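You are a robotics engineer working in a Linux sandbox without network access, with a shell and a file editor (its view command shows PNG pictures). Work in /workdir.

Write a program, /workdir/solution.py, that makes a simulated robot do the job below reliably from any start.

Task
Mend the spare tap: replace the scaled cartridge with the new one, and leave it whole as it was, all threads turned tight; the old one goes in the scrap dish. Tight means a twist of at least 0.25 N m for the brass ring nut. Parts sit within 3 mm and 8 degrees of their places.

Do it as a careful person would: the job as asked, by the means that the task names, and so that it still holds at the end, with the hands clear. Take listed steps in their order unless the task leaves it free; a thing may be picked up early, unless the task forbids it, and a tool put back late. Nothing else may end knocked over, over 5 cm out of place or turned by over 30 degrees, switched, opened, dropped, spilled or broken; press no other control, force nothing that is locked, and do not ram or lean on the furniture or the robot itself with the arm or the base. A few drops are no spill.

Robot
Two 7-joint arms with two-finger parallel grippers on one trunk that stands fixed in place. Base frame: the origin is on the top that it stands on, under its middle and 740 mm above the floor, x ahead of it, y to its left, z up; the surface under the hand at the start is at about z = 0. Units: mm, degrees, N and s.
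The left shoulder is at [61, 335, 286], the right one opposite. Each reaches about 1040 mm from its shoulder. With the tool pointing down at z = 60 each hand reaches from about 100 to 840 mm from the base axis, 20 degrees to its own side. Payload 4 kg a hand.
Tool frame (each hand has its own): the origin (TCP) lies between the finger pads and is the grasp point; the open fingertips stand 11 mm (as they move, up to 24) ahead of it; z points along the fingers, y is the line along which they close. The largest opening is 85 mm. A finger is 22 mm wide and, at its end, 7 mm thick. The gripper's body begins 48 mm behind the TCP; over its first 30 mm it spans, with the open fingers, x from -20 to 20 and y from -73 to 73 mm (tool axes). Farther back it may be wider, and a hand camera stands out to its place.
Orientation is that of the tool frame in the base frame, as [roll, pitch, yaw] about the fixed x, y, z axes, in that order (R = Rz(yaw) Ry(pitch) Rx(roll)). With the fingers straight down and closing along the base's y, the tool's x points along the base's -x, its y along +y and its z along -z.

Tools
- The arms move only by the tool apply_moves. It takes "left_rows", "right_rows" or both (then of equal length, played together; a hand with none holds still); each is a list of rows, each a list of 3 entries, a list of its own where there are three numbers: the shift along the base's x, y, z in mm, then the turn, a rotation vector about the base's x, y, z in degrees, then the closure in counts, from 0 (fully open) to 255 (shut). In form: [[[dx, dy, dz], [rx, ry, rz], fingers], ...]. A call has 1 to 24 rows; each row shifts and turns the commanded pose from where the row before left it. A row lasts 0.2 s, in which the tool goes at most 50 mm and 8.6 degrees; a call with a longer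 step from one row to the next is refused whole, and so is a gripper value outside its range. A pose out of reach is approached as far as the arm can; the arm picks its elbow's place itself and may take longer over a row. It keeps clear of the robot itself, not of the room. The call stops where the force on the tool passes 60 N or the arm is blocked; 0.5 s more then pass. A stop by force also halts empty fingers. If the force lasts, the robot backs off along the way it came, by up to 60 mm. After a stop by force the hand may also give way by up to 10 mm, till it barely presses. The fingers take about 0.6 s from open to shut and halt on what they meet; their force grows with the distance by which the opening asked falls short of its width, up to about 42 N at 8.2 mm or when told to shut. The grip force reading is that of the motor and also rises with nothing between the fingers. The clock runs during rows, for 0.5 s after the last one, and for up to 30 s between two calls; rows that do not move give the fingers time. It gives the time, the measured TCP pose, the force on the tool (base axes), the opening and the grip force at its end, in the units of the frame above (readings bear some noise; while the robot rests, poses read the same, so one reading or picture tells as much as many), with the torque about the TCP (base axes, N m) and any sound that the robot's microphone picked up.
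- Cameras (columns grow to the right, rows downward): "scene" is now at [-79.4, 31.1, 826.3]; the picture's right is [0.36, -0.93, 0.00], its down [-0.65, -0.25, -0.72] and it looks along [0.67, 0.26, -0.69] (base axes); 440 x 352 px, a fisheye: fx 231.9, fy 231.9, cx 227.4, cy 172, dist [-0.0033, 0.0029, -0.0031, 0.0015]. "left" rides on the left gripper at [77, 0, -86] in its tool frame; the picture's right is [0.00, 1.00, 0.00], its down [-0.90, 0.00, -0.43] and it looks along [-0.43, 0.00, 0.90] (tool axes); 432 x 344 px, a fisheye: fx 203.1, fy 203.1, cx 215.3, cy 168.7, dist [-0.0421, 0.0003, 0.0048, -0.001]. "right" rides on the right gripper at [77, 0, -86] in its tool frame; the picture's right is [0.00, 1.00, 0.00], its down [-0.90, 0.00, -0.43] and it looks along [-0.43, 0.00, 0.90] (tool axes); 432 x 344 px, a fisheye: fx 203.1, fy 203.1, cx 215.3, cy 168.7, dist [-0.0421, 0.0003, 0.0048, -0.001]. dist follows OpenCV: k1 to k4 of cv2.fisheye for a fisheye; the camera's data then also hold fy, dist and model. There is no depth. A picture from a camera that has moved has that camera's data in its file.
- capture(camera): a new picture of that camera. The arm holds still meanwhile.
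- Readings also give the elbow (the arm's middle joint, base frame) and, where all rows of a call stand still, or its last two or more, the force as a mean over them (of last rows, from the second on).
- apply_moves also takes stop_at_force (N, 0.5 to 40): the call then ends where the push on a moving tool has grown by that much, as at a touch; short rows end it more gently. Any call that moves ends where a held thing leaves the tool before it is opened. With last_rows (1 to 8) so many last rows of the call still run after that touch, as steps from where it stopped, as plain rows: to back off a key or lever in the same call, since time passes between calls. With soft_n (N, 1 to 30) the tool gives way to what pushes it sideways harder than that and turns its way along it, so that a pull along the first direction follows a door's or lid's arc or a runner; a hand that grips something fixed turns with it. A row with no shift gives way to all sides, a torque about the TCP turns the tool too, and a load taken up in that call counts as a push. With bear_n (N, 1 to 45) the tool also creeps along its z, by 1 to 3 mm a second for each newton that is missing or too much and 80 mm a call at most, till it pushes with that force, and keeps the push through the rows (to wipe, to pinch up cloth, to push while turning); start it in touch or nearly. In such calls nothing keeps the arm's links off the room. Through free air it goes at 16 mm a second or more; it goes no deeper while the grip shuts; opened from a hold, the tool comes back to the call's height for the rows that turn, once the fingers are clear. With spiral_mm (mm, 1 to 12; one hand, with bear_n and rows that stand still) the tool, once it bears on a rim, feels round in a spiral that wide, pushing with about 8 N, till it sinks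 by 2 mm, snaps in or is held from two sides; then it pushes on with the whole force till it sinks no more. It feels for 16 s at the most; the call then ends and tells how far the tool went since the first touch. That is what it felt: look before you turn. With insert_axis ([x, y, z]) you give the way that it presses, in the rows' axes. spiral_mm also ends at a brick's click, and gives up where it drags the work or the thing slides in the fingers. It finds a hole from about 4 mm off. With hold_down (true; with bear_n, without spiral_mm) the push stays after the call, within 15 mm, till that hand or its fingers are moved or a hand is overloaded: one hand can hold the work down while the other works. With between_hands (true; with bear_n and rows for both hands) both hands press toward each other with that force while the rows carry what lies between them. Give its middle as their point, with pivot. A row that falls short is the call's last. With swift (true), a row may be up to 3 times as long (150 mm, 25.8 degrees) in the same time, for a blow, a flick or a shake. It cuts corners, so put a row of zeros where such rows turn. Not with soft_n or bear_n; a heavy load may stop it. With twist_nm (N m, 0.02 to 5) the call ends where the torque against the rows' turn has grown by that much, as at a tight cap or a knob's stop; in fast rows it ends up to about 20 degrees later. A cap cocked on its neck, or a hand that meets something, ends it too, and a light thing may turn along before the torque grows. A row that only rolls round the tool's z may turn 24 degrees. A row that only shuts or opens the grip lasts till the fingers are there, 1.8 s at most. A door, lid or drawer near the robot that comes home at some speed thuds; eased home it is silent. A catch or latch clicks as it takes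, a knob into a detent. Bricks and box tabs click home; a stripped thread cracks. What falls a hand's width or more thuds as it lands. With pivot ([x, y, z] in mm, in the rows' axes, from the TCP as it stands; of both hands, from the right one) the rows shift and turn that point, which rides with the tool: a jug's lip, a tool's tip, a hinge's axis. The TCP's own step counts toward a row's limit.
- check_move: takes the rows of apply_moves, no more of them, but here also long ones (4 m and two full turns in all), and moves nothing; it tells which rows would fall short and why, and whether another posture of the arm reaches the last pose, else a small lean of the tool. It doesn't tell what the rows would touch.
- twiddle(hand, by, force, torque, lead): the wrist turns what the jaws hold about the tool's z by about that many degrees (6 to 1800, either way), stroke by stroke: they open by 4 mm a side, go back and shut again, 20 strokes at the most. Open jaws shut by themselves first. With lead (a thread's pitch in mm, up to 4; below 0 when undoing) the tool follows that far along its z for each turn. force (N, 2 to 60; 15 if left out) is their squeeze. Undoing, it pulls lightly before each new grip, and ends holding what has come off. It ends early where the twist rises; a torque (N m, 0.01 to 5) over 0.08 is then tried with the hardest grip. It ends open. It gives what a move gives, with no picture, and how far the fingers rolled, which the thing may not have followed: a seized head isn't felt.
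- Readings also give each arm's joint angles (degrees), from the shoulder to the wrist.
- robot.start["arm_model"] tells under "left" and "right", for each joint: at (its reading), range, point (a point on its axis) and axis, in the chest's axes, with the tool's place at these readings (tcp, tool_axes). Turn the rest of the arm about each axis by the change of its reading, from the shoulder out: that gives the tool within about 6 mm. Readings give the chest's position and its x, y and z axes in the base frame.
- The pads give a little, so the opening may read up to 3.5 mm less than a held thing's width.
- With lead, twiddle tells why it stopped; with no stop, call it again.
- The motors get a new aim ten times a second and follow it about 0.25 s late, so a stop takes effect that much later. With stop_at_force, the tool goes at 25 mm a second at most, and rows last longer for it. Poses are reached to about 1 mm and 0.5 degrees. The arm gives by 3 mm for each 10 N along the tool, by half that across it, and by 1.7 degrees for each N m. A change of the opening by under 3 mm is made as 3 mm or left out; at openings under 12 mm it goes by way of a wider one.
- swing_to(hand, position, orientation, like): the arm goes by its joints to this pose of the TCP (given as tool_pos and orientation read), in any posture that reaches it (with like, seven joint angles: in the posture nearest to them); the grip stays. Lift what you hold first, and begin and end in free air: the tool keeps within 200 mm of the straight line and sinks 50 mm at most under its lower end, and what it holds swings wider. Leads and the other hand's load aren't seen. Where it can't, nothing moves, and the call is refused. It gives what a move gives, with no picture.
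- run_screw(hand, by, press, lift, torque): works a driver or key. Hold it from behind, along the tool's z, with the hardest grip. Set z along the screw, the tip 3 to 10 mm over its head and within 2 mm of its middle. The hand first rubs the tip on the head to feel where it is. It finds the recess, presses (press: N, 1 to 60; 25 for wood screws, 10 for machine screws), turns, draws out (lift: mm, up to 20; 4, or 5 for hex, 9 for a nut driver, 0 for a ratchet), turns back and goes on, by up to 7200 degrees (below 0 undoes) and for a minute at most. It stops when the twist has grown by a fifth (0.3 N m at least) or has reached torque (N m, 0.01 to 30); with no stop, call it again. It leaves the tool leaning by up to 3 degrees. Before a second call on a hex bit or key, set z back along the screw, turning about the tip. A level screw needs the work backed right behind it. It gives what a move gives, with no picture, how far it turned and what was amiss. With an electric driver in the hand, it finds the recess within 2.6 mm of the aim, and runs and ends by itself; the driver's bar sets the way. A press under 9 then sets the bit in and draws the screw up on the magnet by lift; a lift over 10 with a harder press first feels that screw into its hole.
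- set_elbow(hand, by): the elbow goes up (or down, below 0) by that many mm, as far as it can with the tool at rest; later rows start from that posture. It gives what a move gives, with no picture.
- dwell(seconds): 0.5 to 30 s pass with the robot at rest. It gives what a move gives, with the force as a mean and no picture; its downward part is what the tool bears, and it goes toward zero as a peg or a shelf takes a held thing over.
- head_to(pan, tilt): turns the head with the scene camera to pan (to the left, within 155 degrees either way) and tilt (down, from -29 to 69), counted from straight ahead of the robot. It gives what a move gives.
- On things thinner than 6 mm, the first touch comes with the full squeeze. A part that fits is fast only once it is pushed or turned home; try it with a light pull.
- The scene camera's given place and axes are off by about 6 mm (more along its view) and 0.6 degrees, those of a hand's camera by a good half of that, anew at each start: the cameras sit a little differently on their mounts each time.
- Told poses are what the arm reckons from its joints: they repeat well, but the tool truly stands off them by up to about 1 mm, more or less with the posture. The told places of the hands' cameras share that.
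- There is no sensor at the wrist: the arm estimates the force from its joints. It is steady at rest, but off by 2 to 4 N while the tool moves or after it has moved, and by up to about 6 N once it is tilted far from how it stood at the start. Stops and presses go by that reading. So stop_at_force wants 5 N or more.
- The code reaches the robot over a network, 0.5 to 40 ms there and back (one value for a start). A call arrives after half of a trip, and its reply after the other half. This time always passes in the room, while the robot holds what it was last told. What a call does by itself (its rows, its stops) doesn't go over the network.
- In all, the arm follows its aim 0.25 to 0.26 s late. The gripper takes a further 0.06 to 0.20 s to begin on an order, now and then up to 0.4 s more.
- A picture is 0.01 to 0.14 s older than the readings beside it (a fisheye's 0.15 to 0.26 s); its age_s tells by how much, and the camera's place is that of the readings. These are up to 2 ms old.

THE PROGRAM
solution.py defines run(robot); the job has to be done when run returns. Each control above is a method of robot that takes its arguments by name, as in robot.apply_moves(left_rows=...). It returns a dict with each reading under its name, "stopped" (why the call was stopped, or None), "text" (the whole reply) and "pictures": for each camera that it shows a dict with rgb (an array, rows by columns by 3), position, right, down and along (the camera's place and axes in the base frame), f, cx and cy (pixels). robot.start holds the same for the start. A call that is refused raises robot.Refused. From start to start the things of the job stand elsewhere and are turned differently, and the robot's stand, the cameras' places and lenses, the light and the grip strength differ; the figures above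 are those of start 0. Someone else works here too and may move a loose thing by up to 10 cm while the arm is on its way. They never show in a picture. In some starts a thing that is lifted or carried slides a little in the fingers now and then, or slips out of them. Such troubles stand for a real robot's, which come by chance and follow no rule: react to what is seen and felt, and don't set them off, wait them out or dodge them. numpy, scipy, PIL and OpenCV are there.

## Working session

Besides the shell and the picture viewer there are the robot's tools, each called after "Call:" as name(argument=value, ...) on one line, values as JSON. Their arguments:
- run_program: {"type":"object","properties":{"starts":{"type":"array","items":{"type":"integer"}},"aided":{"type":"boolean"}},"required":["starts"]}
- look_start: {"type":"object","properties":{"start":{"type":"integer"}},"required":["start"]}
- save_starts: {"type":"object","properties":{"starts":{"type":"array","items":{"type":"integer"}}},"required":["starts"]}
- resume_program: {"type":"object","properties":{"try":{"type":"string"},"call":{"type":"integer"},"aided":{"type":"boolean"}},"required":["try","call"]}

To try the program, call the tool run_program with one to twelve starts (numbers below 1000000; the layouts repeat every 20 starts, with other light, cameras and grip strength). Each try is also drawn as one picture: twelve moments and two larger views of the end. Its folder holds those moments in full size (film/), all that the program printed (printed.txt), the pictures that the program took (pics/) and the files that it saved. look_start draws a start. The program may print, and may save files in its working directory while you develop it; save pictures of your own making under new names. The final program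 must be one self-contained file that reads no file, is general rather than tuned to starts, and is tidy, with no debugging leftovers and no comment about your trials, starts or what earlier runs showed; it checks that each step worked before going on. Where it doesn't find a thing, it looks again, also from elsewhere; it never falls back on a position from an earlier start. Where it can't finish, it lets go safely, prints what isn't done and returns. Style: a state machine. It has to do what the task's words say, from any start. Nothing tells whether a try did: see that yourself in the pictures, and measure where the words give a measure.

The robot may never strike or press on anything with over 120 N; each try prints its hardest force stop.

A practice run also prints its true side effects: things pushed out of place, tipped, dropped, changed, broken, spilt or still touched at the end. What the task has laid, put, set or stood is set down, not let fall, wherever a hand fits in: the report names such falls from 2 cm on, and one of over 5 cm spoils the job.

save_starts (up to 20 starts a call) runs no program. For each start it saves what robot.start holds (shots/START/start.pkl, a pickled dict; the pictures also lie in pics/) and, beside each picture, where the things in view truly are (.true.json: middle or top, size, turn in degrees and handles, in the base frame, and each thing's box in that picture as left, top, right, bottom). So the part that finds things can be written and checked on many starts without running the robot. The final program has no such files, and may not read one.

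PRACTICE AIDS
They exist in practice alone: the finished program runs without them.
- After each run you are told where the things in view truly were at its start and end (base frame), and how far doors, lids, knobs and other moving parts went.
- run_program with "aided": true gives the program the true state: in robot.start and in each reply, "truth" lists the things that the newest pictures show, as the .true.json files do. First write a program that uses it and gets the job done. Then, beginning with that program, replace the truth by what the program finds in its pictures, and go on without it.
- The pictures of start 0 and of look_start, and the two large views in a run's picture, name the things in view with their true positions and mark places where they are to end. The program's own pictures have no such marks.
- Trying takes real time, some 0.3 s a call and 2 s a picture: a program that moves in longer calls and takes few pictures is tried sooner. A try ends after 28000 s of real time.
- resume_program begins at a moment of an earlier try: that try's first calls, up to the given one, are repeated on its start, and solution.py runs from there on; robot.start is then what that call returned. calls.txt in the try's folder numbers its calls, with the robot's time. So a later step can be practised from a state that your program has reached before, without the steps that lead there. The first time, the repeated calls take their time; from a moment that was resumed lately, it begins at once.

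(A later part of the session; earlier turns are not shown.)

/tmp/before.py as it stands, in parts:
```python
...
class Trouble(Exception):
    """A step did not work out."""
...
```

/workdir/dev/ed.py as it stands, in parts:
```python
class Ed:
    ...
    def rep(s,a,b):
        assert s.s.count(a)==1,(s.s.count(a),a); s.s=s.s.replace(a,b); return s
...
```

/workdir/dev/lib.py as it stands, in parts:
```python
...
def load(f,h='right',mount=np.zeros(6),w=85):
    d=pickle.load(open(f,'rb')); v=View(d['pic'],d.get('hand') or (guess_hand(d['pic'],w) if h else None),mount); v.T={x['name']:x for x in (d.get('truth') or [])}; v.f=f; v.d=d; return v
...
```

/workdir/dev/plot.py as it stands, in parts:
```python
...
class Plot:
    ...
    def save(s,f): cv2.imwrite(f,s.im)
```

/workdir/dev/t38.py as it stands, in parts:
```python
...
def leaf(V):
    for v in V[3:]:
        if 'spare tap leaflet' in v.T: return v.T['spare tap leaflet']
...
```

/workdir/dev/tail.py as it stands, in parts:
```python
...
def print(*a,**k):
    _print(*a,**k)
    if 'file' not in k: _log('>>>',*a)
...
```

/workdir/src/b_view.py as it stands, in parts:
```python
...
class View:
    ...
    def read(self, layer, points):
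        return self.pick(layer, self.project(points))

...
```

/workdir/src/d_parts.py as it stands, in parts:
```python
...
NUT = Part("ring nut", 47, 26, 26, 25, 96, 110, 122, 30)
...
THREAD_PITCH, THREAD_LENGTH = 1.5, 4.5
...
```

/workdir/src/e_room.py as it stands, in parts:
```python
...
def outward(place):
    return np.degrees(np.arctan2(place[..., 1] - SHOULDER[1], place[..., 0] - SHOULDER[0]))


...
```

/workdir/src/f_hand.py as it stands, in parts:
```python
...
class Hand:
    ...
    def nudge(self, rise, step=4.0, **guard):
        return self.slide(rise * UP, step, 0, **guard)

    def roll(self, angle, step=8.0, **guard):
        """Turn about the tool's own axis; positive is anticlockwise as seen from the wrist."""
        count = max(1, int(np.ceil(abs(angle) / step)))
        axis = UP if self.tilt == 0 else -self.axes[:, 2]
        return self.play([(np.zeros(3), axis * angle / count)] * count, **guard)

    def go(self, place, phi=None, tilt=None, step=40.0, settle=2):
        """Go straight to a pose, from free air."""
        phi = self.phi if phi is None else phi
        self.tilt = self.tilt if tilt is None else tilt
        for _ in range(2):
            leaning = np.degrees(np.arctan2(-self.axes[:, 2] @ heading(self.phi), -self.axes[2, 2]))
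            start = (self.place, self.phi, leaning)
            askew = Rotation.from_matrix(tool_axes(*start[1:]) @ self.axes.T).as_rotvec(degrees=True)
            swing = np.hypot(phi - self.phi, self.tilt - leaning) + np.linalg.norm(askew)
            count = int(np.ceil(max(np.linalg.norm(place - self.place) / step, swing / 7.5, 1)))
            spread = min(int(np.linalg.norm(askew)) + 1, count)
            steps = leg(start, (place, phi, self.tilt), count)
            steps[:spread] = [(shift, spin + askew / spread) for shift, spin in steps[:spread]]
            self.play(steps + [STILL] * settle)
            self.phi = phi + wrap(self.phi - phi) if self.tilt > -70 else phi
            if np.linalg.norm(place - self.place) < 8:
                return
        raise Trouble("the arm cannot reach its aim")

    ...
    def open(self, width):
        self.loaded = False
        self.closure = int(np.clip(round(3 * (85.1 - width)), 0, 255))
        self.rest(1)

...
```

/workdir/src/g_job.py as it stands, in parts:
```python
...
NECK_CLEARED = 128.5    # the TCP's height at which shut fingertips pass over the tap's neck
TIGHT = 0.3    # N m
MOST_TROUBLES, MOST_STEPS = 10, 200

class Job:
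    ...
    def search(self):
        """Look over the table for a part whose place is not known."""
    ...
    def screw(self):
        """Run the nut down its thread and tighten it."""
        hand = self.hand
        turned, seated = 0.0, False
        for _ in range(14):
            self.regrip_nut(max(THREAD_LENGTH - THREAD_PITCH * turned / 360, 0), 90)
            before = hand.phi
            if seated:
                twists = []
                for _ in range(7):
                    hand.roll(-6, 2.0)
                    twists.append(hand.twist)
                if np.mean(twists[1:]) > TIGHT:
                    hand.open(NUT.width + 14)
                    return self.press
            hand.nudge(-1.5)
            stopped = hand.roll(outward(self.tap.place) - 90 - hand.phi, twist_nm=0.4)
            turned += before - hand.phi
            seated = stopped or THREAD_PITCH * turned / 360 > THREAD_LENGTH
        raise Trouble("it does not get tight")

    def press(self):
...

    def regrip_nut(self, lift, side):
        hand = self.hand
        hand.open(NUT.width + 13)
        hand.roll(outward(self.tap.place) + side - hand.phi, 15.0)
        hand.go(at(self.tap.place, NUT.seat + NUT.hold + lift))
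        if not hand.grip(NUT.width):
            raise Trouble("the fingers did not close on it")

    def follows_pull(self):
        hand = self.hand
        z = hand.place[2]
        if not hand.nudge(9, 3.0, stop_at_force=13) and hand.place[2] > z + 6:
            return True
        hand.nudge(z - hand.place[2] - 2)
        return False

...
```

View /workdir/runs/036_start419/film.png

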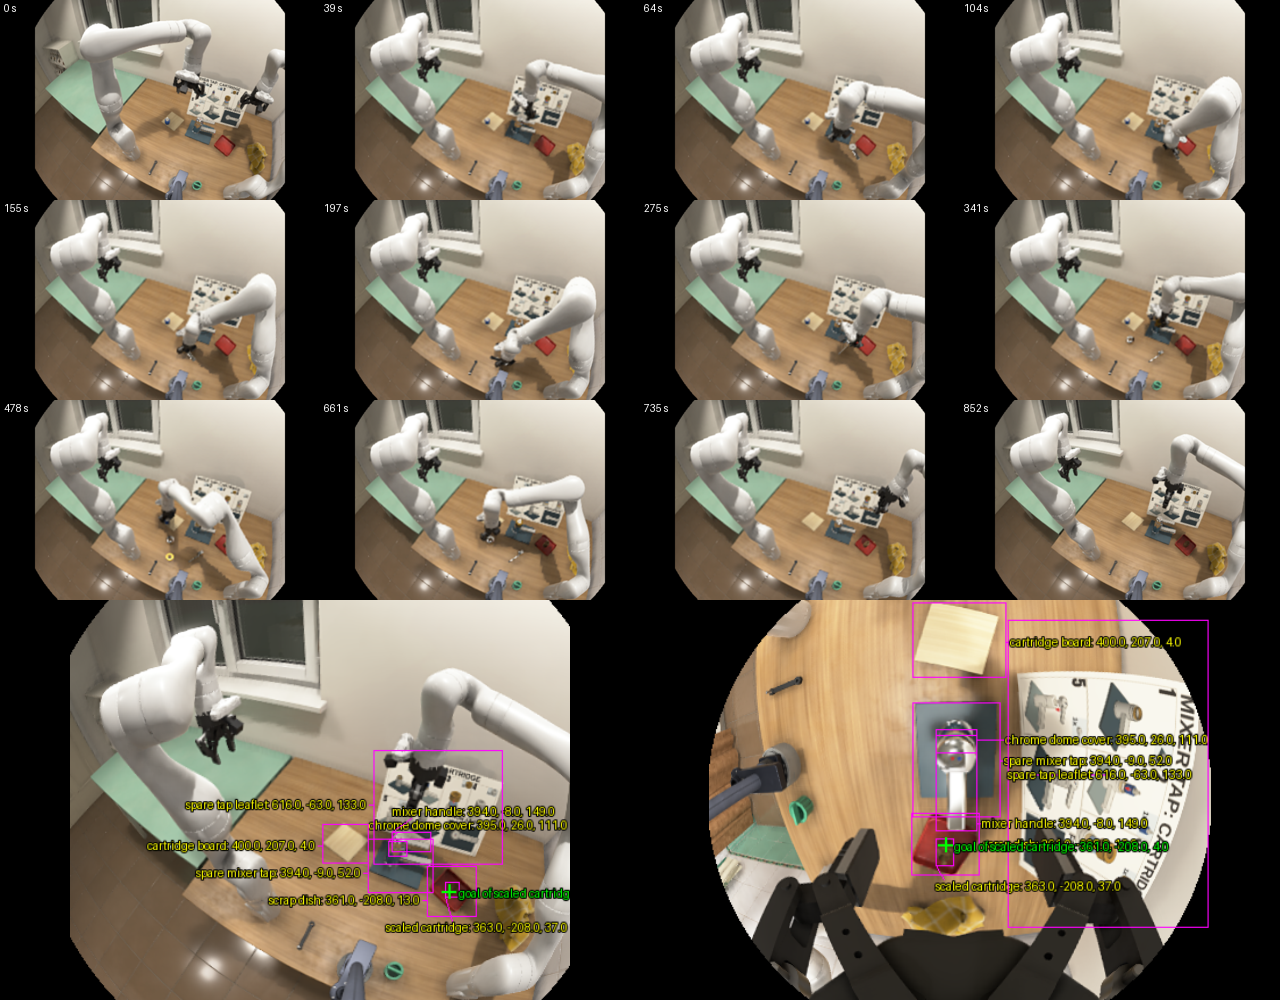

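View /workdir/runs/036_start413/film.png

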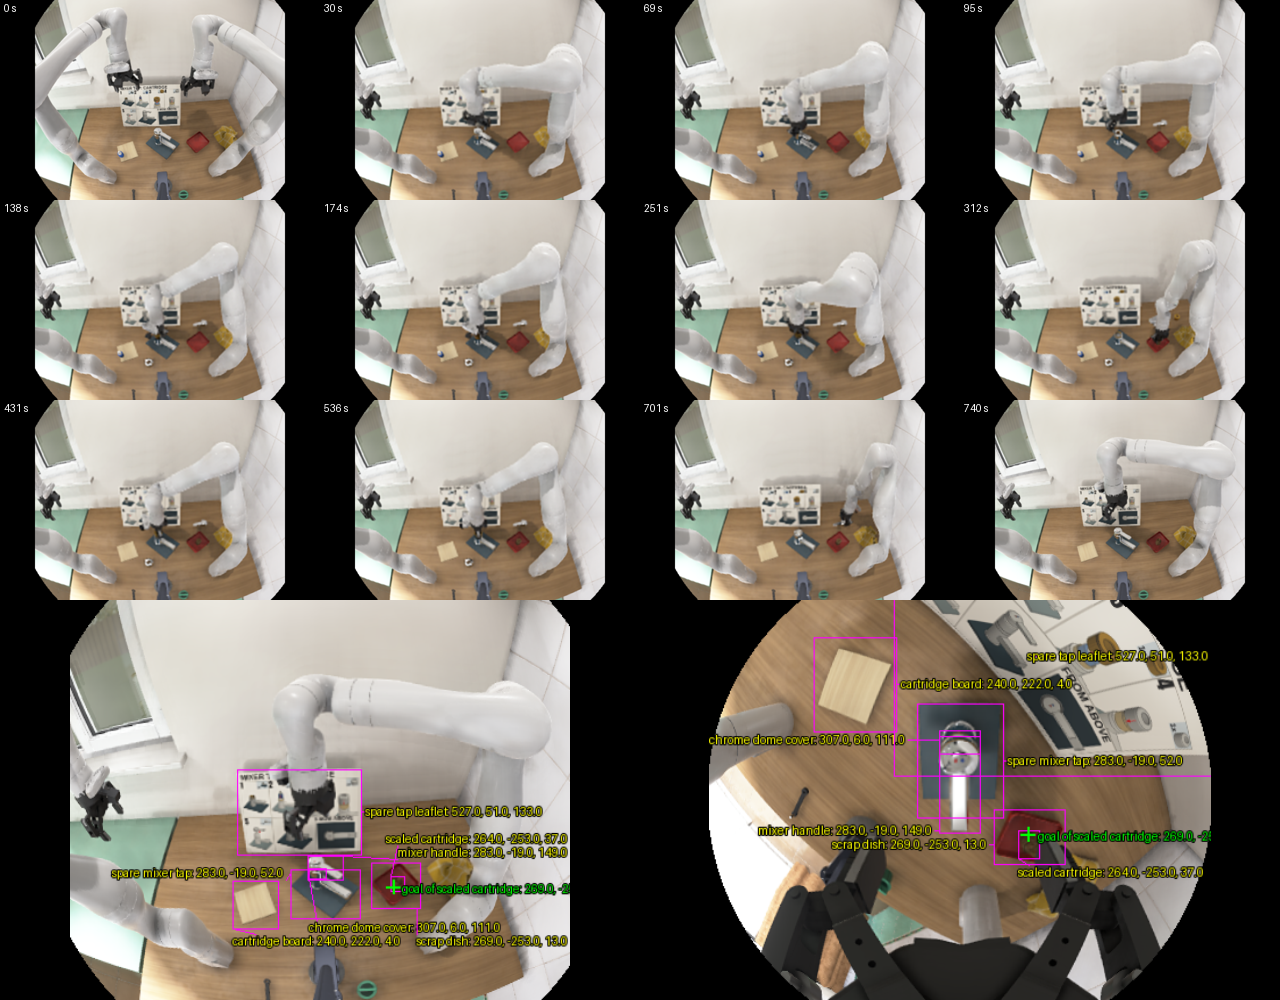

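```bash
cd /workdir && ls runs/036_start419 && cat runs/036_start419/printed.txt && head -30 runs/036_start419/calls.txt | cut -c1-220 && ls shots/0 shots/0/pics 2>/dev/null; python3 - <<'E'
import json,glob
f=sorted(glob.glob('/workdir/shots/*/pics/*scene.true.json'))[0]
print(f)
d=json.load(open(f))
for x in (d if isinstance(d,list) else d.get('things',d)): print(x)
E
```

```text
calls.txt
film
film.png
pics
printed.txt
solution.py
park (handle): the part slipped out of the fingers
park (handle): the part slipped out of the fingers
hand_over (handle): the part slipped out of the fingers
park (handle): the part slipped out of the fingers
The tap is mended.
1 1.9 s swing_to
2 5.3 s apply_moves
3 8.6 s swing_to
4 10.5 s apply_moves
5 10.5 s capture
6 12.7 s apply_moves
7 12.7 s capture
8 15.8 s apply_moves
9 15.8 s capture
10 18.1 s apply_moves
11 20.2 s apply_moves
12 20.2 s capture
13 25.1 s apply_moves
14 25.1 s capture
15 29.5 s apply_moves
16 29.5 s capture
17 32.1 s apply_moves
18 32.1 s capture
19 35.6 s apply_moves
20 35.6 s capture
21 39.4 s apply_moves
22 39.4 s capture
23 41.7 s apply_moves
24 46.4 s apply_moves
25 46.4 s capture
26 48.5 s apply_moves
27 51.6 s apply_moves
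28 51.6 s capture
29 52.8 s apply_moves
30 52.8 s capture
shots/0:
pics
start.pkl

shots/0/pics:
000_left.json
000_left.png
000_left.true.json
000_right.json
000_right.png
000_right.true.json
000_scene.json
000_scene.png
000_scene.true.json
/workdir/shots/0/pics/000_scene.true.json
{'name': 'spare mixer tap', 'centre': [243.0, 8.0, 52.0], 'size': [190.0, 140.0, 104.0], 'yaw': -122.0, 'tilt': 0, 'foot_top_z': [0.0, 104.0], 'box': [234, 254, 297, 309]}
{'name': 'new cartridge', 'centre': [410.0, 258.0, 41.0], 'size': [35.0, 35.0, 66.0], 'yaw': -110.0, 'tilt': 0, 'foot_top_z': [8.0, 74.0], 'box': [216, 215, 224, 228]}
{'name': 'chrome dome cover', 'centre': [262.0, 37.0, 111.0], 'size': [52.0, 52.0, 38.0], 'yaw': -122.0, 'tilt': 0, 'foot_top_z': [92.0, 130.0], 'box': [254, 256, 269, 271]}
{'name': 'mixer handle', 'centre': [244.0, 8.0, 149.0], 'size': [117.0, 48.0, 36.0], 'yaw': -122.0, 'tilt': 0, 'foot_top_z': [131.0, 167.0], 'box': [255, 249, 289, 278]}
{'name': 'scrap dish', 'top': [318.0, -264.0, 4.0], 'size': [124.0, 104.0], 'yaw': -115.0}
{'name': 'cartridge board', 'centre': [355.0, 259.0, 4.0], 'size': [120.0, 120.0, 8.0], 'yaw': -99.0, 'tilt': 0, 'foot_top_z': [0.0, 8.0], 'box': [194, 219, 234, 253]}
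{'name': 'spare tap leaflet', 'centre': [612.0, 28.0, 133.0], 'size': [420.0, 193.0, 265.0], 'yaw': -84.0, 'tilt': 0, 'foot_top_z': [0.0, 265.0], 'box': [234, 149, 343, 235]}
```

```bash
cd /workdir && ls pics | head -50; ls runs | sed 's/_start.*//' | uniq -c | tr '\n' ' '; ls runs/001* runs/002* | head -40
```

```text
a.png
b.png
c.png
d.png
m_left0.png
m_left1.png
m_right0.png
m_right1.png
m_scene0.png
m_scene1.png
      1 002       1 003       1 004       1 005       1 006       1 007       1 008       1 009       1 010       1 011       1 012       1 013       1 014       1 015       3 016       1 017       1 018       1 019      12 020       3 021       3 022       4 023      12 024       4 025      12 026       8 027      12 028       4 029      12 030       8 031      10 032       1 033       1 034      12 035      12 036 runs/002_start0:
calls.txt
film
film.png
pics
printed.txt
snap_01_leaf.pkl
snap_02_leaf.pkl
snap_03_leaf.pkl
snap_04_leaf.pkl
snap_05_leaf.pkl
snap_06_leaf.pkl
snap_07_leaf.pkl
snap_08_cart.pkl
snap_09_cart.pkl
snap_10_cart.pkl
snap_11_tap.pkl
snap_12_tap.pkl
snap_13_tap.pkl
snap_14_tap.pkl
solution.pyls: cannot access 'runs/001*': No such file or directory
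```

```bash
cd /workdir && ls runs/002_start0/pics | head -40 && rm -f pics/a.png && python3 - <<'E'
import pickle,glob,numpy as np,cv2
from PIL import Image
ims=[]
for f in sorted(glob.glob('/workdir/runs/002_start0/snap_*leaf.pkl')):
    d=pickle.load(open(f,'rb'))
    print(f,list(d.keys())[:8])
    p=d.get('pic') or d.get('picture') or d
    if 'rgb' not in p:
        p=next(iter(d['pictures'].values()))
    ims.append(p['rgb'])
ims=[cv2.resize(i,None,fx=1.5,fy=1.5,interpolation=cv2.INTER_CUBIC) for i in ims[:6]]
Image.fromarray(np.vstack([np.hstack(ims[:3]),np.hstack(ims[3:6])])).save('pics/a.png')
E
```

```text
000_left.json
000_left.png
000_right.json
000_right.png
000_scene.json
000_scene.png
003_left.json
003_left.png
006_left.json
006_left.png
008_left.json
008_left.png
010_left.json
010_left.png
013_left.json
013_left.png
015_left.json
015_left.png
017_left.json
017_left.png
021_left.json
021_left.png
023_left.json
023_left.png
026_left.json
026_left.png
029_left.json
029_left.png
031_left.json
031_left.png
034_left.json
034_left.png
036_left.json
036_left.png
/workdir/runs/002_start0/snap_01_leaf.pkl ['pic', 'truth', 'read']
/workdir/runs/002_start0/snap_02_leaf.pkl ['pic', 'truth', 'read']
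/workdir/runs/002_start0/snap_03_leaf.pkl ['pic', 'truth', 'read']
/workdir/runs/002_start0/snap_04_leaf.pkl ['pic', 'truth', 'read']
/workdir/runs/002_start0/snap_05_leaf.pkl ['pic', 'truth', 'read']
/workdir/runs/002_start0/snap_06_leaf.pkl ['pic', 'truth', 'read']
/workdir/runs/002_start0/snap_07_leaf.pkl ['pic', 'truth', 'read']
```

View /workdir/pics/a.png

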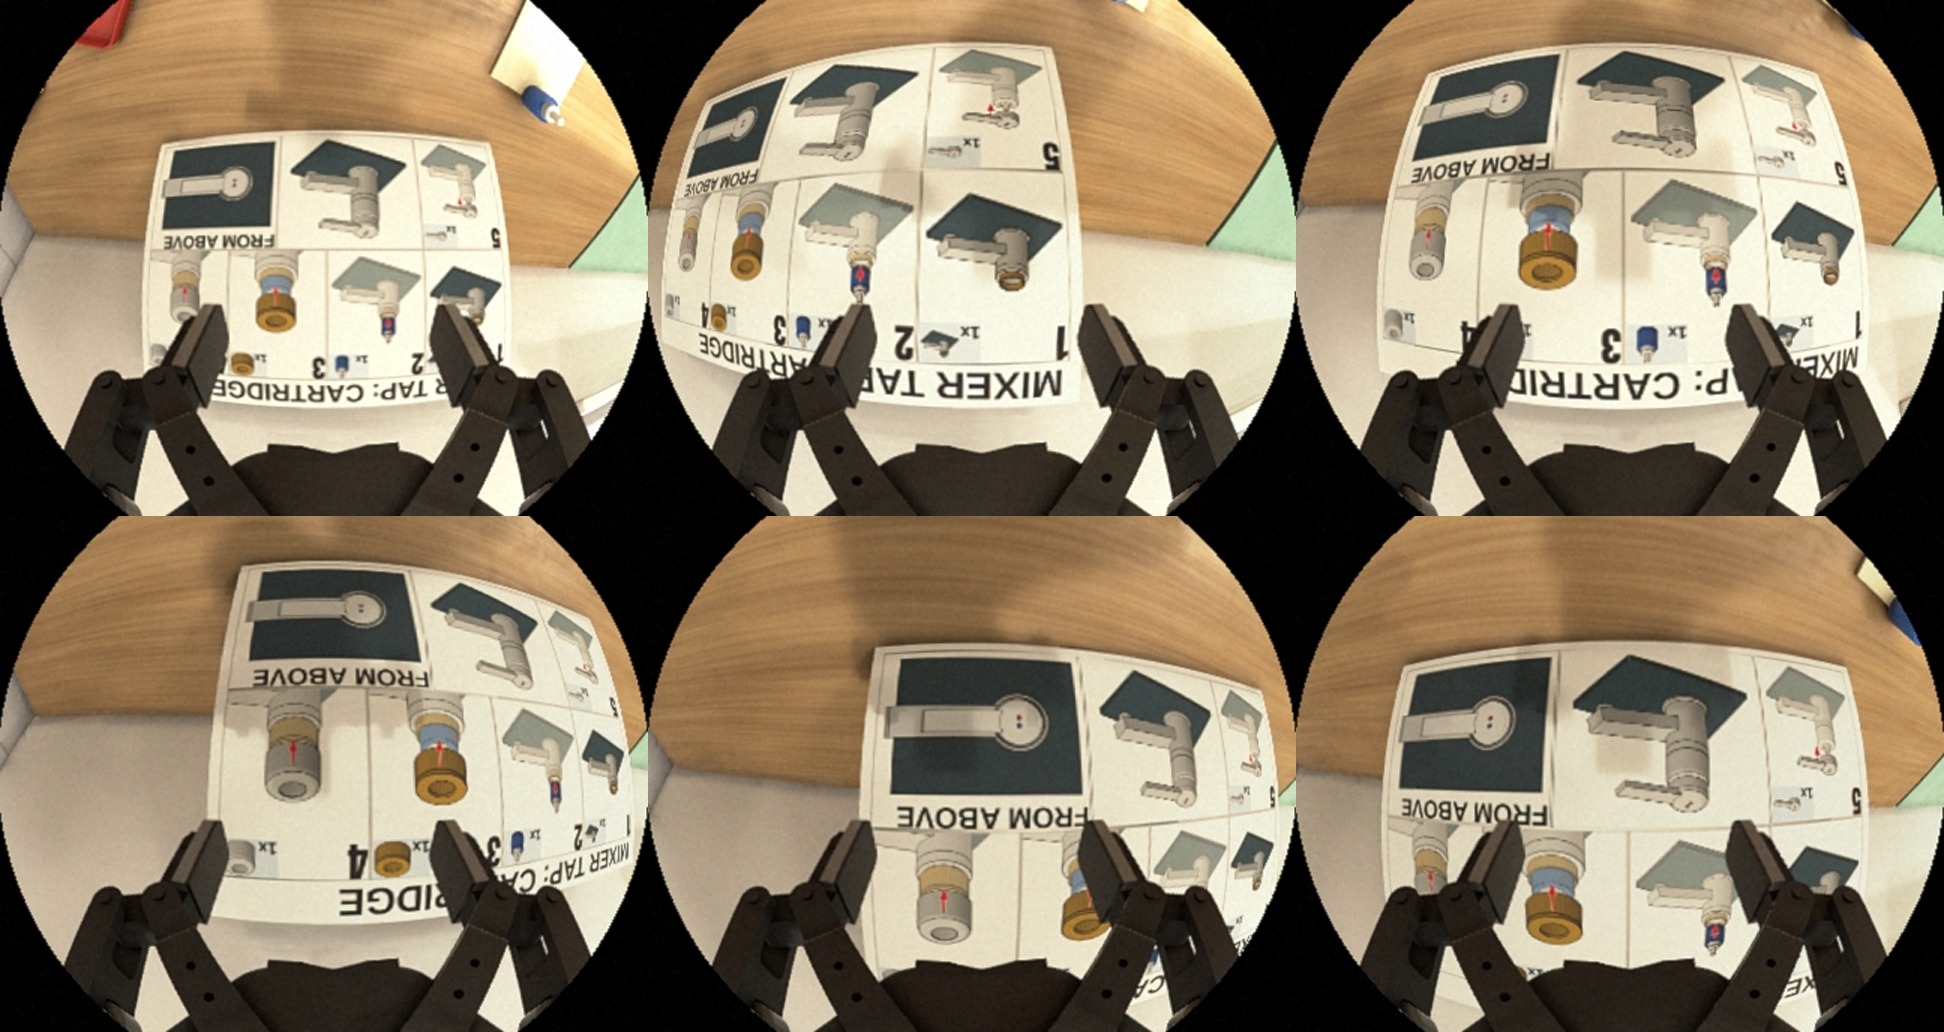

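```bash
cd /workdir && python3 - <<'E'
import re,glob,numpy as np
for d in sorted(glob.glob('runs/035_*')):
    L=[l for l in open(d+'/log.txt') if ' screw:' in l]
    free=[float(re.search(r'Tz (\S+)',l)[1]) for l in L if 'twist_nm' in l and 'STOP' not in l]
    fin=[float(re.search(r'Tz (\S+)',l)[1]) for l in L if ' a-6 ' in l]
    opn=[float(re.search(r'Tz (\S+)',l)[1]) for l in L if ' g255' not in l]
    print(d[-3:],'open fingers mean %.2f max %.2f'%(np.mean(opn),np.max(np.abs(opn))),'| free run',np.round(np.mean(free),2),'| final',fin[-7:], 'n',len(fin))
E
```

```text
400 open fingers mean 0.12 max 0.29 | free run 0.18 | final [0.68, 0.48, 0.3, 0.69, 0.96, 0.51, 0.26] n 7
401 open fingers mean -0.10 max 0.34 | free run -0.05 | final [0.09, 0.53, 0.23, 0.59, 0.97, 0.76, 0.56] n 7
402 open fingers mean 0.05 max 0.17 | free run 0.02 | final [0.23, 0.4, 0.55, 0.35, 0.05, 0.56, 0.58] n 7
403 open fingers mean 0.17 max 0.29 | free run 0.22 | final [0.75, 0.52, 0.35, 0.74, 0.77, 0.44, 0.18] n 7
404 open fingers mean -0.01 max 0.16 | free run 0.09 | final [0.17, 0.09, 0.42, 0.61, 0.49, 0.43, 0.23] n 7
405 open fingers mean -0.09 max 0.22 | free run -0.03 | final [0.56, 0.55, 0.24, -0.04, 0.61, 0.39, 0.15] n 49
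406 open fingers mean 0.00 max 0.20 | free run 0.1 | final [0.19, 0.45, 0.47, 0.7, 0.9, 0.78, 0.32] n 7
407 open fingers mean 0.06 max 0.18 | free run 0.12 | final [0.15, 0.43, 0.43, 0.17, 0.7, 0.44, 0.46] n 7
408 open fingers mean -0.04 max 0.16 | free run -0.06 | final [0.13, 0.29, 0.26, 0.42, 0.56, 0.69, 0.56] n 7
409 open fingers mean -0.04 max 0.23 | free run -0.06 | final [0.16, 0.34, 0.64, 0.75, 0.32, 0.35, 0.3] n 7
410 open fingers mean -0.04 max 0.19 | free run -0.01 | final [0.5, 0.43, 0.32, 0.1, 0.57, 0.39, 0.27] n 14
411 open fingers mean 0.10 max 0.19 | free run 0.14 | final [0.26, 0.49, 0.37, 0.11, 0.66, 0.59, 0.45] n 7
```

```bash
cd /workdir && for s in 403 405; do echo == $s; grep ' screw:' runs/035_start$s/log.txt | python3 -c "
import sys,re
for l in sys.stdin:
    m=re.search(r'^(\d+) (\d+) \S+ d(\[.*?\]) a(\S+) g(\d+).*?p (\[.*?\]) F (\[.*?\]) Tz (\S+) w (\S+) j (\[.*?\]) ?(STOP)?',l)
    if m[4]=='-6': print(m[8],end=' '); continue
    print('\n',m[1],'a',m[4],'g',m[5],'z',eval(m[6])[2],'Fz',eval(m[7])[2],'T',m[8],'w',m[9],'j7',eval(m[10])[3],m[11] or '',end=' | ')
"; echo; done | cut -c1-150 | head -150
```

```text
== 403

 212 a 0 g 75 z 126.5 Fz -0.8 T 0.29 w 61.2 j7 36  | 
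 213 a 23 g 75 z 127.0 Fz -1.9 T 0.26 w 61.2 j7 55  | 
 214 a 0 g 75 z 124.8 Fz 0.0 T 0.24 w 61.2 j7 55  | 
 215 a 0 g 255 z 124.9 Fz -1.2 T 0.21 w 46.8 j7 56  | 
 216 a 0 g 255 z 124.9 Fz 1.1 T 0.2 w 46.8 j7 56  | 
 217 a -180 g 255 z 124.3 Fz 1.8 T 0.23 w 46.8 j7 -90  | 
 218 a 0 g 75 z 124.2 Fz -0.4 T 0.21 w 60.1 j7 -90  | 
 219 a 179 g 75 z 123.6 Fz -0.1 T 0.13 w 60.1 j7 55  | 
 220 a 0 g 75 z 124.5 Fz -1.1 T 0.15 w 60.1 j7 54  | 
 221 a 0 g 255 z 124.6 Fz -0.5 T 0.11 w 46.4 j7 54  | 
 222 a 0 g 255 z 124.6 Fz 1.8 T 0.1 w 46.4 j7 54  | 
 223 a -180 g 255 z 123.8 Fz 2.1 T 0.17 w 46.4 j7 -90  | 
 224 a 0 g 75 z 123.8 Fz -0.5 T 0.12 w 60.1 j7 -91  | 
 225 a 180 g 75 z 123.6 Fz -0.5 T 0.26 w 60.1 j7 56  | 
 226 a -0 g 75 z 123.5 Fz -0.3 T 0.26 w 60.1 j7 56  | 
 227 a 0 g 255 z 123.6 Fz -1.4 T 0.27 w 46.4 j7 56  | 
 228 a 0 g 255 z 123.6 Fz 1.2 T 0.28 w 46.4 j7 56  | 
 229 a -180 g 255 z 122.8 Fz 3.2 T 0.23 w 46.4 j7 -89  | 
 230 a 0 g 75 z 122.8 Fz 1.3 T 0.2 w 60.1 j7 -89  | 
 231 a 180 g 75 z 122.3 Fz 0.4 T 0.11 w 60.1 j7 55  | 
 232 a -0 g 75 z 123.1 Fz -0.5 T 0.11 w 60.1 j7 56  | 
 233 a 0 g 255 z 123.2 Fz 0.6 T 0.13 w 46.4 j7 56  | 
 234 a 0 g 255 z 123.2 Fz 5.4 T 0.13 w 46.4 j7 56  | 
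 235 a -180 g 255 z 122.2 Fz -1.0 T 0.2 w 46.4 j7 -90  | 
 236 a 0 g 75 z 122.3 Fz -1.0 T 0.24 w 60.1 j7 -90  | 
 237 a 180 g 75 z 121.8 Fz 0.1 T 0.18 w 60.1 j7 55  | 
 238 a -0 g 75 z 122.7 Fz 0.1 T 0.15 w 60.1 j7 55  | 
 239 a 0 g 255 z 122.8 Fz 5.6 T 0.12 w 46.4 j7 55  | 
 240 a 0 g 255 z 122.8 Fz 8.6 T 0.17 w 46.4 j7 55  | 
 241 a -180 g 255 z 121.9 Fz 2.2 T 0.14 w 46.4 j7 -90  | 
 242 a 0 g 75 z 121.8 Fz -1.5 T 0.13 w 59.7 j7 -90  | 
 243 a 180 g 75 z 120.8 Fz -0.4 T 0.1 w 59.7 j7 55  | 
 244 a 0 g 75 z 121.7 Fz -2.0 T 0.1 w 60.1 j7 55  | 
 245 a 0 g 255 z 121.7 Fz 1.4 T 0.19 w 46.4 j7 55  | 
 246 a 0 g 255 z 121.7 Fz 0.7 T 0.18 w 46.4 j7 55  | 
 247 a -180 g 255 z 120.8 Fz 2.4 T 0.32 w 46.4 j7 -91  | 
 248 a 0 g 75 z 120.7 Fz -0.2 T 0.28 w 59.7 j7 -91  | 
 249 a 180 g 75 z 120.4 Fz 0.3 T 0.12 w 60.1 j7 55  | 
 250 a -0 g 75 z 120.7 Fz -1.2 T 0.15 w 60.1 j7 56  | 
 251 a 0 g 255 z 120.8 Fz -0.5 T 0.19 w 46.4 j7 56  | 
 252 a 0 g 255 z 120.8 Fz 3.8 T 0.18 w 46.4 j7 56  | 
 253 a -180 g 255 z 120.7 Fz -1.1 T -0.23 w 46.4 j7 39 STOP | 
 254 a 0 g 75 z 120.6 Fz -0.5 T 0.09 w 60.1 j7 40  | 
 255 a 20 g 75 z 120.9 Fz -1.4 T 0.2 w 60.1 j7 56  | 
 256 a -0 g 75 z 120.8 Fz -1.3 T 0.09 w 60.1 j7 56  | 
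 257 a 0 g 255 z 120.9 Fz -1.0 T 0.39 w 46.4 j7 56  | 0.75 0.52 0.35 0.74 0.77 0.44 0.18 
 265 a 0 g 72 z 121.2 Fz -0.8 T 0.15 w 61.2 j7 22  | 
== 405

 271 a 0 g 75 z 126.0 Fz -0.2 T -0.09 w 61.4 j7 26  | 
 272 a 56 g 75 z 126.4 Fz -1.2 T -0.09 w 61.4 j7 71  | 
 273 a -0 g 75 z 125.3 Fz -1.8 T -0.17 w 61.4 j7 71  | 
 274 a 0 g 255 z 125.6 Fz 0.1 T -0.04 w 46.4 j7 71  | 
 275 a 0 g 255 z 125.6 Fz 1.8 T -0.04 w 46.4 j7 71  | 
 276 a -180 g 255 z 124.9 Fz 1.0 T -0.05 w 46.4 j7 -80  | 
 277 a 0 g 75 z 123.6 Fz -0.9 T -0.01 w 60.2 j7 -80  | 
 278 a 180 g 75 z 123.1 Fz -2.0 T -0.05 w 60.2 j7 70  | 
 279 a -0 g 75 z 125.3 Fz -2.6 T -0.2 w 60.2 j7 70  | 
 280 a 0 g 255 z 125.3 Fz -2.1 T -0.12 w 46.4 j7 70  | 
 281 a 0 g 255 z 125.3 Fz -0.8 T -0.13 w 46.4 j7 70  | 
 282 a -180 g 255 z 124.6 Fz 1.4 T -0.15 w 46.4 j7 -81  | 
 283 a 0 g 75 z 123.3 Fz -0.9 T -0.01 w 60.2 j7 -81  | 
 284 a 180 g 75 z 123.6 Fz -2.9 T -0.15 w 60.2 j7 68  | 
 285 a 0 g 75 z 124.3 Fz -2.0 T -0.11 w 60.2 j7 68  | 
 286 a 0 g 255 z 125.2 Fz -0.5 T -0.09 w 46.4 j7 68  | 
 287 a 0 g 255 z 125.2 Fz 1.4 T -0.11 w 46.4 j7 68  | 
 288 a -180 g 255 z 124.0 Fz 3.0 T 0.07 w 46.4 j7 -82  | 
 289 a 0 g 75 z 123.8 Fz -0.2 T -0.07 w 60.2 j7 -82  | 
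 290 a 179 g 75 z 122.7 Fz -1.2 T -0.1 w 60.2 j7 64  | 
 291 a -0 g 75 z 123.5 Fz -1.9 T -0.06 w 60.2 j7 64  | 
 292 a 0 g 255 z 123.8 Fz -0.8 T -0.03 w 46.4 j7 64  | 
 293 a 0 g 255 z 123.8 Fz 1.6 T -0.02 w 46.4 j7 64  | 
 294 a -180 g 255 z 122.8 Fz 0.6 T -0.02 w 46.4 j7 -86  | 
 295 a 0 g 75 z 122.8 Fz -2.7 T -0.22 w 60.2 j7 -86  | 
 296 a 180 g 75 z 121.8 Fz -2.3 T -0.13 w 60.2 j7 63  | 
 297 a -0 g 75 z 122.8 Fz -1.8 T -0.2 w 60.2 j7 63  | 
 298 a 0 g 255 z 122.9 Fz -1.1 T -0.15 w 46.4 j7 63  | 
 299 a 0 g 255 z 122.7 Fz 4.0 T -0.11 w 46.4 j7 63  | 
 300 a -180 g 255 z 121.3 Fz 2.3 T 0.0 w 46.4 j7 -88  | 
 301 a 0 g 75 z 120.3 Fz -0.8 T -0.1 w 60.2 j7 -88  | 
 302 a 180 g 75 z 121.0 Fz -1.4 T -0.18 w 60.2 j7 63  | 
 303 a -0 g 75 z 121.9 Fz -1.7 T -0.09 w 60.2 j7 62  | 
 304 a 0 g 255 z 122.1 Fz -1.8 T -0.15 w 46.4 j7 62  | 
 305 a 0 g 255 z 121.9 Fz 1.8 T -0.09 w 46.4 j7 62  | 
 306 a -180 g 255 z 120.7 Fz 1.4 T -0.02 w 46.4 j7 -89  | 
 307 a 0 g 75 z 120.7 Fz -0.9 T -0.2 w 60.2 j7 -89  | 
 308 a 180 g 75 z 120.3 Fz -1.5 T -0.04 w 60.2 j7 62  | 
 309 a -0 g 75 z 120.4 Fz -2.4 T -0.08 w 60.2 j7 61  | 
 310 a 0 g 255 z 120.8 Fz -1.9 T -0.01 w 46.4 j7 62  | 
 311 a 0 g 255 z 120.8 Fz -1.9 T -0.08 w 46.4 j7 62  | 
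 312 a -180 g 255 z 120.6 Fz -1.6 T -0.25 w 46.4 j7 45 STOP | 
 313 a 0 g 75 z 120.5 Fz -1.3 T -0.13 w 60.2 j7 46  | 
 314 a 19 g 75 z 120.7 Fz -1.8 T -0.05 w 60.2 j7 62  | 
 315 a 0 g 75 z 121.1 Fz -1.9 T -0.07 w 60.2 j7 62  | 
 316 a 0 g 255 z 121.2 Fz -2.3 T 0.13 w 46.4 j7 62  | 0.33 0.24 -0.04 0.55 0.59 0.29 -0.08 
 324 a 0 g 255 z 121.4 Fz 1.2 T -0.22 w 46.4 j7 26  | 
 325 a -138 g 255 z 120.9 Fz -0.8 T -0.14 w 46.4 j7 25 STOP | 
 326 a 0 g 75 z 120.9 Fz -1.0 T 0.01 w 60.2 j7 25  | 
 327 a 44 g 75 z 121.7 Fz -1.6 T -0.02 w 60.2 j7 61  | 
 328 a -0 g 75 z 120.3 Fz -0.5 T -0.05 w 60.2 j7 61  | 
 329 a 0 g 255 z 120.4 Fz 1.1 T 0.17 w 46.4 j7 61  | 0.33 0.31 0.16 0.4 0.52 0.28 0.06 
 337 a 0 g 255 z 120.9 Fz 2.2 T -0.11 w 46.7 j7 26  | 
 338 a -138 g 255 z 120.5 Fz 0.0 T 0.1 w 46.4 j7 23 STOP | 
 339 a 0 g 75 z 120.5 Fz -0.6 T -0.01 w 60.2 j7 23  | 
 340 a 46 g 75 z 120.6 Fz -1.3 T -0.15 w 59.5 j7 62  | 
 341 a -0 g 75 z 121.5 Fz -1.7 T -0.1 w 60.2 j7 62  | 
 342 a 0 g 255 z 121.5 Fz 0.0 T -0.15 w 46.4 j7 62  | 0.61 0.2 0.2 0.1 0.28 0.27 0.14 
 350 a 0 g 255 z 121.5 Fz 2.1 T -0.1 w 46.7 j7 26  | 
 351 a -138 g 255 z 119.9 Fz -1.0 T -0.27 w 46.7 j7 18 STOP | 
 352 a 0 g 75 z 120.3 Fz -0.6 T -0.04 w 60.5 j7 19  | 
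 353 a 51 g 75 z 120.6 Fz -2.4 T -0.01 w 60.5 j7 62  | 
 354 a -0 g 75 z 120.6 Fz -1.8 T -0.03 w 60.5 j7 62  | 
 355 a 0 g 255 z 120.5 Fz -1.7 T -0.3 w 46.4 j7 62  | 0.65 0.42 -0.04 0.03 0.55 0.33 0.02 
 363 a 0 g 255 z 120.7 Fz 3.3 T 0.02 w 46.7 j7 26  | 
 364 a -138 g 255 z 120.0 Fz -1.1 T -0.21 w 46.7 j7 19 STOP | 
 365 a 0 g 75 z 119.9 Fz -1.7 T -0.13 w 60.2 j7 20  | 
 366 a 49 g 75 z 119.8 Fz 0.2 T -0.1 w 60.2 j7 62  | 
 367 a -0 g 75 z 121.2 Fz -1.0 T -0.1 w 60.2 j7 62  | 
 368 a 0 g 255 z 121.4 Fz -1.1 T -0.3 w 46.4 j7 62  | 0.65 0.41 0.08 0.17 0.57 0.29 0.13 
 376 a 0 g 255 z 121.5 Fz -1.1 T -0.29 w 46.7 j7 26  | 
 377 a -138 g 255 z 121.2 Fz 0.3 T 0.13 w 46.4 j7 20 STOP | 
 378 a 0 g 75 z 121.0 Fz -1.0 T -0.19 w 60.2 j7 20  | 
 379 a 49 g 75 z 121.0 Fz -1.6 T -0.07 w 60.2 j7 62  | 
 380 a -0 g 75 z 121.2 Fz -2.1 T -0.06 w 60.2 j7 62  | 
 381 a 0 g 255 z 121.6 Fz 0.1 T -0.29 w 46.4 j7 62  | 0.5 0.33 0.22 -0.01 0.6 0.28 0.08 
 389 a 0 g 255 z 121.4 Fz 3.0 T -0.13 w 46.7 j7 26  | 
 390 a -138 g 255 z 120.5 Fz -1.5 T -0.05 w 46.7 j7 18 STOP | 
 391 a 0 g 75 z 120.4 Fz -1.7 T -0.01 w 60.2 j7 18  | 
 392 a 51 g 75 z 121.0 Fz -1.8 T -0.06 w 60.2 j7 62  | 
 393 a -0 g 75 z 121.1 Fz -1.6 T -0.05 w 60.2 j7 62  | 
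 394 a 0 g 255 z 121.1 Fz -1.4 T -0.32 w 46.7 j7 62  | 0.56 0.55 0.24 -0.04 0.61 0.39 0.15 
 402 a 0 g 72 z 121.1 Fz -1.8 T -0.08 w 61.4 j7 26  | 
```

```bash
cd /workdir && python3 - <<'E'
import re,glob,numpy as np
R=[]
for d in sorted(glob.glob('runs/0[23][0-9]_*')):
    try: L=[l for l in open(d+'/log.txt') if ' screw:' in l and 'Tz' in l]
    except: continue
    T=lambda l:float(re.search(r'Tz (\S+)',l)[1])
    opn=[T(l) for l in L if ' g255' not in l]
    free=[T(l) for l in L if 'twist_nm' in l and 'STOP' not in l]
    fin=[T(l) for l in L if ' a-6 ' in l]
    if not fin or len(fin)%7: continue
    o=np.mean(opn)
    for k in range(0,len(fin),7):
        f=np.array(fin[k:k+7])
        R.append((np.sort(f)[-3:].mean()-o,f[1:].mean()-o,f[1:].mean(),o,np.mean(free)-o if free else np.nan,np.std(opn),d[5:],k//7,k+7==len(fin)))
R.sort()
print(len(R))
for r in R[:14]+R[-3:]: print('top3 %.2f mean %.2f raw %.2f offset %.2f free %.2f sd %.2f'%r[:6],*r[6:])
A=np.array([r[:6] for r in R]); print('offset range',A[:,3].min(),A[:,3].max(),'free',np.nanmean(A[:,4]),np.nanmax(A[:,4]), 'pct',np.percentile(A[:,0],[1,5,50,95]))
E
```

```text
84
top3 -0.04 mean -0.13 raw 0.06 offset 0.19 free 0.04 sd 0.08 030_start316 0 False
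top3 0.05 mean -0.02 raw -0.04 offset -0.02 free 0.06 sd 0.08 030_start319 0 False
top3 0.11 mean 0.05 raw 0.14 offset 0.08 free -0.02 sd 0.13 027_start11 0 False
top3 0.17 mean 0.07 raw 0.03 offset -0.04 free 0.04 sd 0.08 030_start313 0 False
top3 0.34 mean 0.23 raw 0.33 offset 0.10 free 0.02 sd 0.05 024_start117 0 True
top3 0.45 mean 0.30 raw 0.30 offset 0.00 free 0.09 sd 0.07 029_start309 0 False
top3 0.46 mean 0.34 raw 0.36 offset 0.02 free 0.01 sd 0.06 025_start101 0 True
top3 0.47 mean 0.23 raw 0.27 offset 0.04 free 0.01 sd 0.08 030_start317 0 False
top3 0.47 mean 0.38 raw 0.44 offset 0.06 free 0.06 sd 0.06 035_start407 0 True
top3 0.48 mean 0.29 raw 0.20 offset -0.09 free 0.06 sd 0.06 035_start405 2 False
top3 0.48 mean 0.35 raw 0.45 offset 0.10 free 0.04 sd 0.05 035_start411 0 True
top3 0.49 mean 0.32 raw 0.43 offset 0.11 free 0.04 sd 0.06 027_start117 0 True
top3 0.49 mean 0.33 raw 0.35 offset 0.03 free 0.03 sd 0.05 024_start110 0 True
top3 0.51 mean 0.38 raw 0.29 offset -0.09 free 0.06 sd 0.06 035_start405 1 False
top3 0.86 mean 0.71 raw 0.68 offset -0.02 free 0.06 sd 0.08 030_start319 1 True
top3 0.88 mean 0.71 raw 0.61 offset -0.10 free 0.05 sd 0.11 035_start401 0 True
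top3 1.01 mean 0.76 raw 0.84 offset 0.09 free 0.04 sd 0.04 024_start107 0 True
offset range -0.10360000000000001 0.2959090909090909 free 0.040772784321621534 0.11606060606060607 pct [0.03378133 0.35974212 0.60810606 0.84212879]
```

```bash
cd /workdir && python3 - <<'E'
import sys
sys.path.insert(0,'dev')
from ed import Ed
with Ed('src/g_job.py') as e:
    e.rep('''        turned, seated = 0.0, False
        for _ in range(14):
            self.regrip_nut(max(THREAD_LENGTH - THREAD_PITCH * turned / 360, 0), 90)
            before = hand.phi
            if seated:
                twists = []
                for _ in range(7):
                    hand.roll(-6, 2.0)
                    twists.append(hand.twist)
                if np.mean(twists[1:]) > TIGHT:
                    hand.open(NUT.width + 14)
                    return self.press
            hand.nudge(-1.5)
            stopped = hand.roll(outward(self.tap.place) - 90 - hand.phi, twist_nm=0.4)
            turned += before - hand.phi
            seated = stopped or THREAD_PITCH * turned / 360 > THREAD_LENGTH
        raise Trouble("it does not get tight")
''','''        risen = THREAD_LENGTH
        for _ in range(14):
            self.regrip_nut(risen, 90)
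            before = hand.phi
            hand.nudge(-1.5)
            stopped = hand.roll(outward(self.tap.place) - 90 - hand.phi, twist_nm=0.4)
            risen = max(risen - THREAD_PITCH * (before - hand.phi) / 360, 0.0)
            if stopped or risen == 0:
                twist = self.tighten(risen)
                if twist > TIGHT:
                    print(f"The ring nut took a twist of {twist:.2f} N m.")
                    return self.press
        raise Trouble("it does not get tight")
''')
    e.rep('''    def follows_pull(self):
''','''    def tighten(self, risen):
        """Turn the nut slowly until the fingers slip round it.

        Tells the twist that it took: the highest readings, less what open fingers read.
        """
        self.regrip_nut(risen, 90)
        peak = np.mean(sorted(self.hand.feel_twists())[-3:])
        self.hand.open(NUT.width + 14)
        return peak - np.mean(self.hand.feel_twists())

    def follows_pull(self):
''')
    e.rep('''TIGHT = 0.3    # N m
''','''TIGHT = 0.35    # N m: what the job asks for, and a margin for the readings' noise
''')
    e.rep('''    def regrip_nut(self, lift, side):''','''    def regrip_nut(self, risen, side):''')
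    e.rep('''NUT.seat + NUT.hold + lift))''','''NUT.seat + NUT.hold + risen))''')
with Ed('src/f_hand.py') as e:
    e.rep('''    def go(self, place, phi=None''','''    def feel_twists(self):
        """The twist readings along a slow, short clockwise roll."""
        twists = []
        for _ in range(7):
            self.roll(-6, 2.0)
            twists.append(self.twist)
        return twists

    def go(self, place, phi=None''')
E
dev/build.sh dev 0; grep -n "def screw" -A18 src/g_job.py
```

```text
1714 solution.py
310:    def screw(self):
311-        """Run the nut down its thread and tighten it."""
312-        hand = self.hand
313-        risen = THREAD_LENGTH
314-        for _ in range(14):
315-            self.regrip_nut(risen, 90)
316-            before = hand.phi
317-            hand.nudge(-1.5)
318-            stopped = hand.roll(outward(self.tap.place) - 90 - hand.phi, twist_nm=0.4)
319-            risen = max(risen - THREAD_PITCH * (before - hand.phi) / 360, 0.0)
320-            if stopped or risen == 0:
321-                twist = self.tighten(risen)
322-                if twist > TIGHT:
323-                    print(f"The ring nut took a twist of {twist:.2f} N m.")
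324-                    return self.press
325-        raise Trouble("it does not get tight")
326-
327-    def press(self):
328-        """Feel with the fingertips that the part is home, and push it there if it snaps on."""
```

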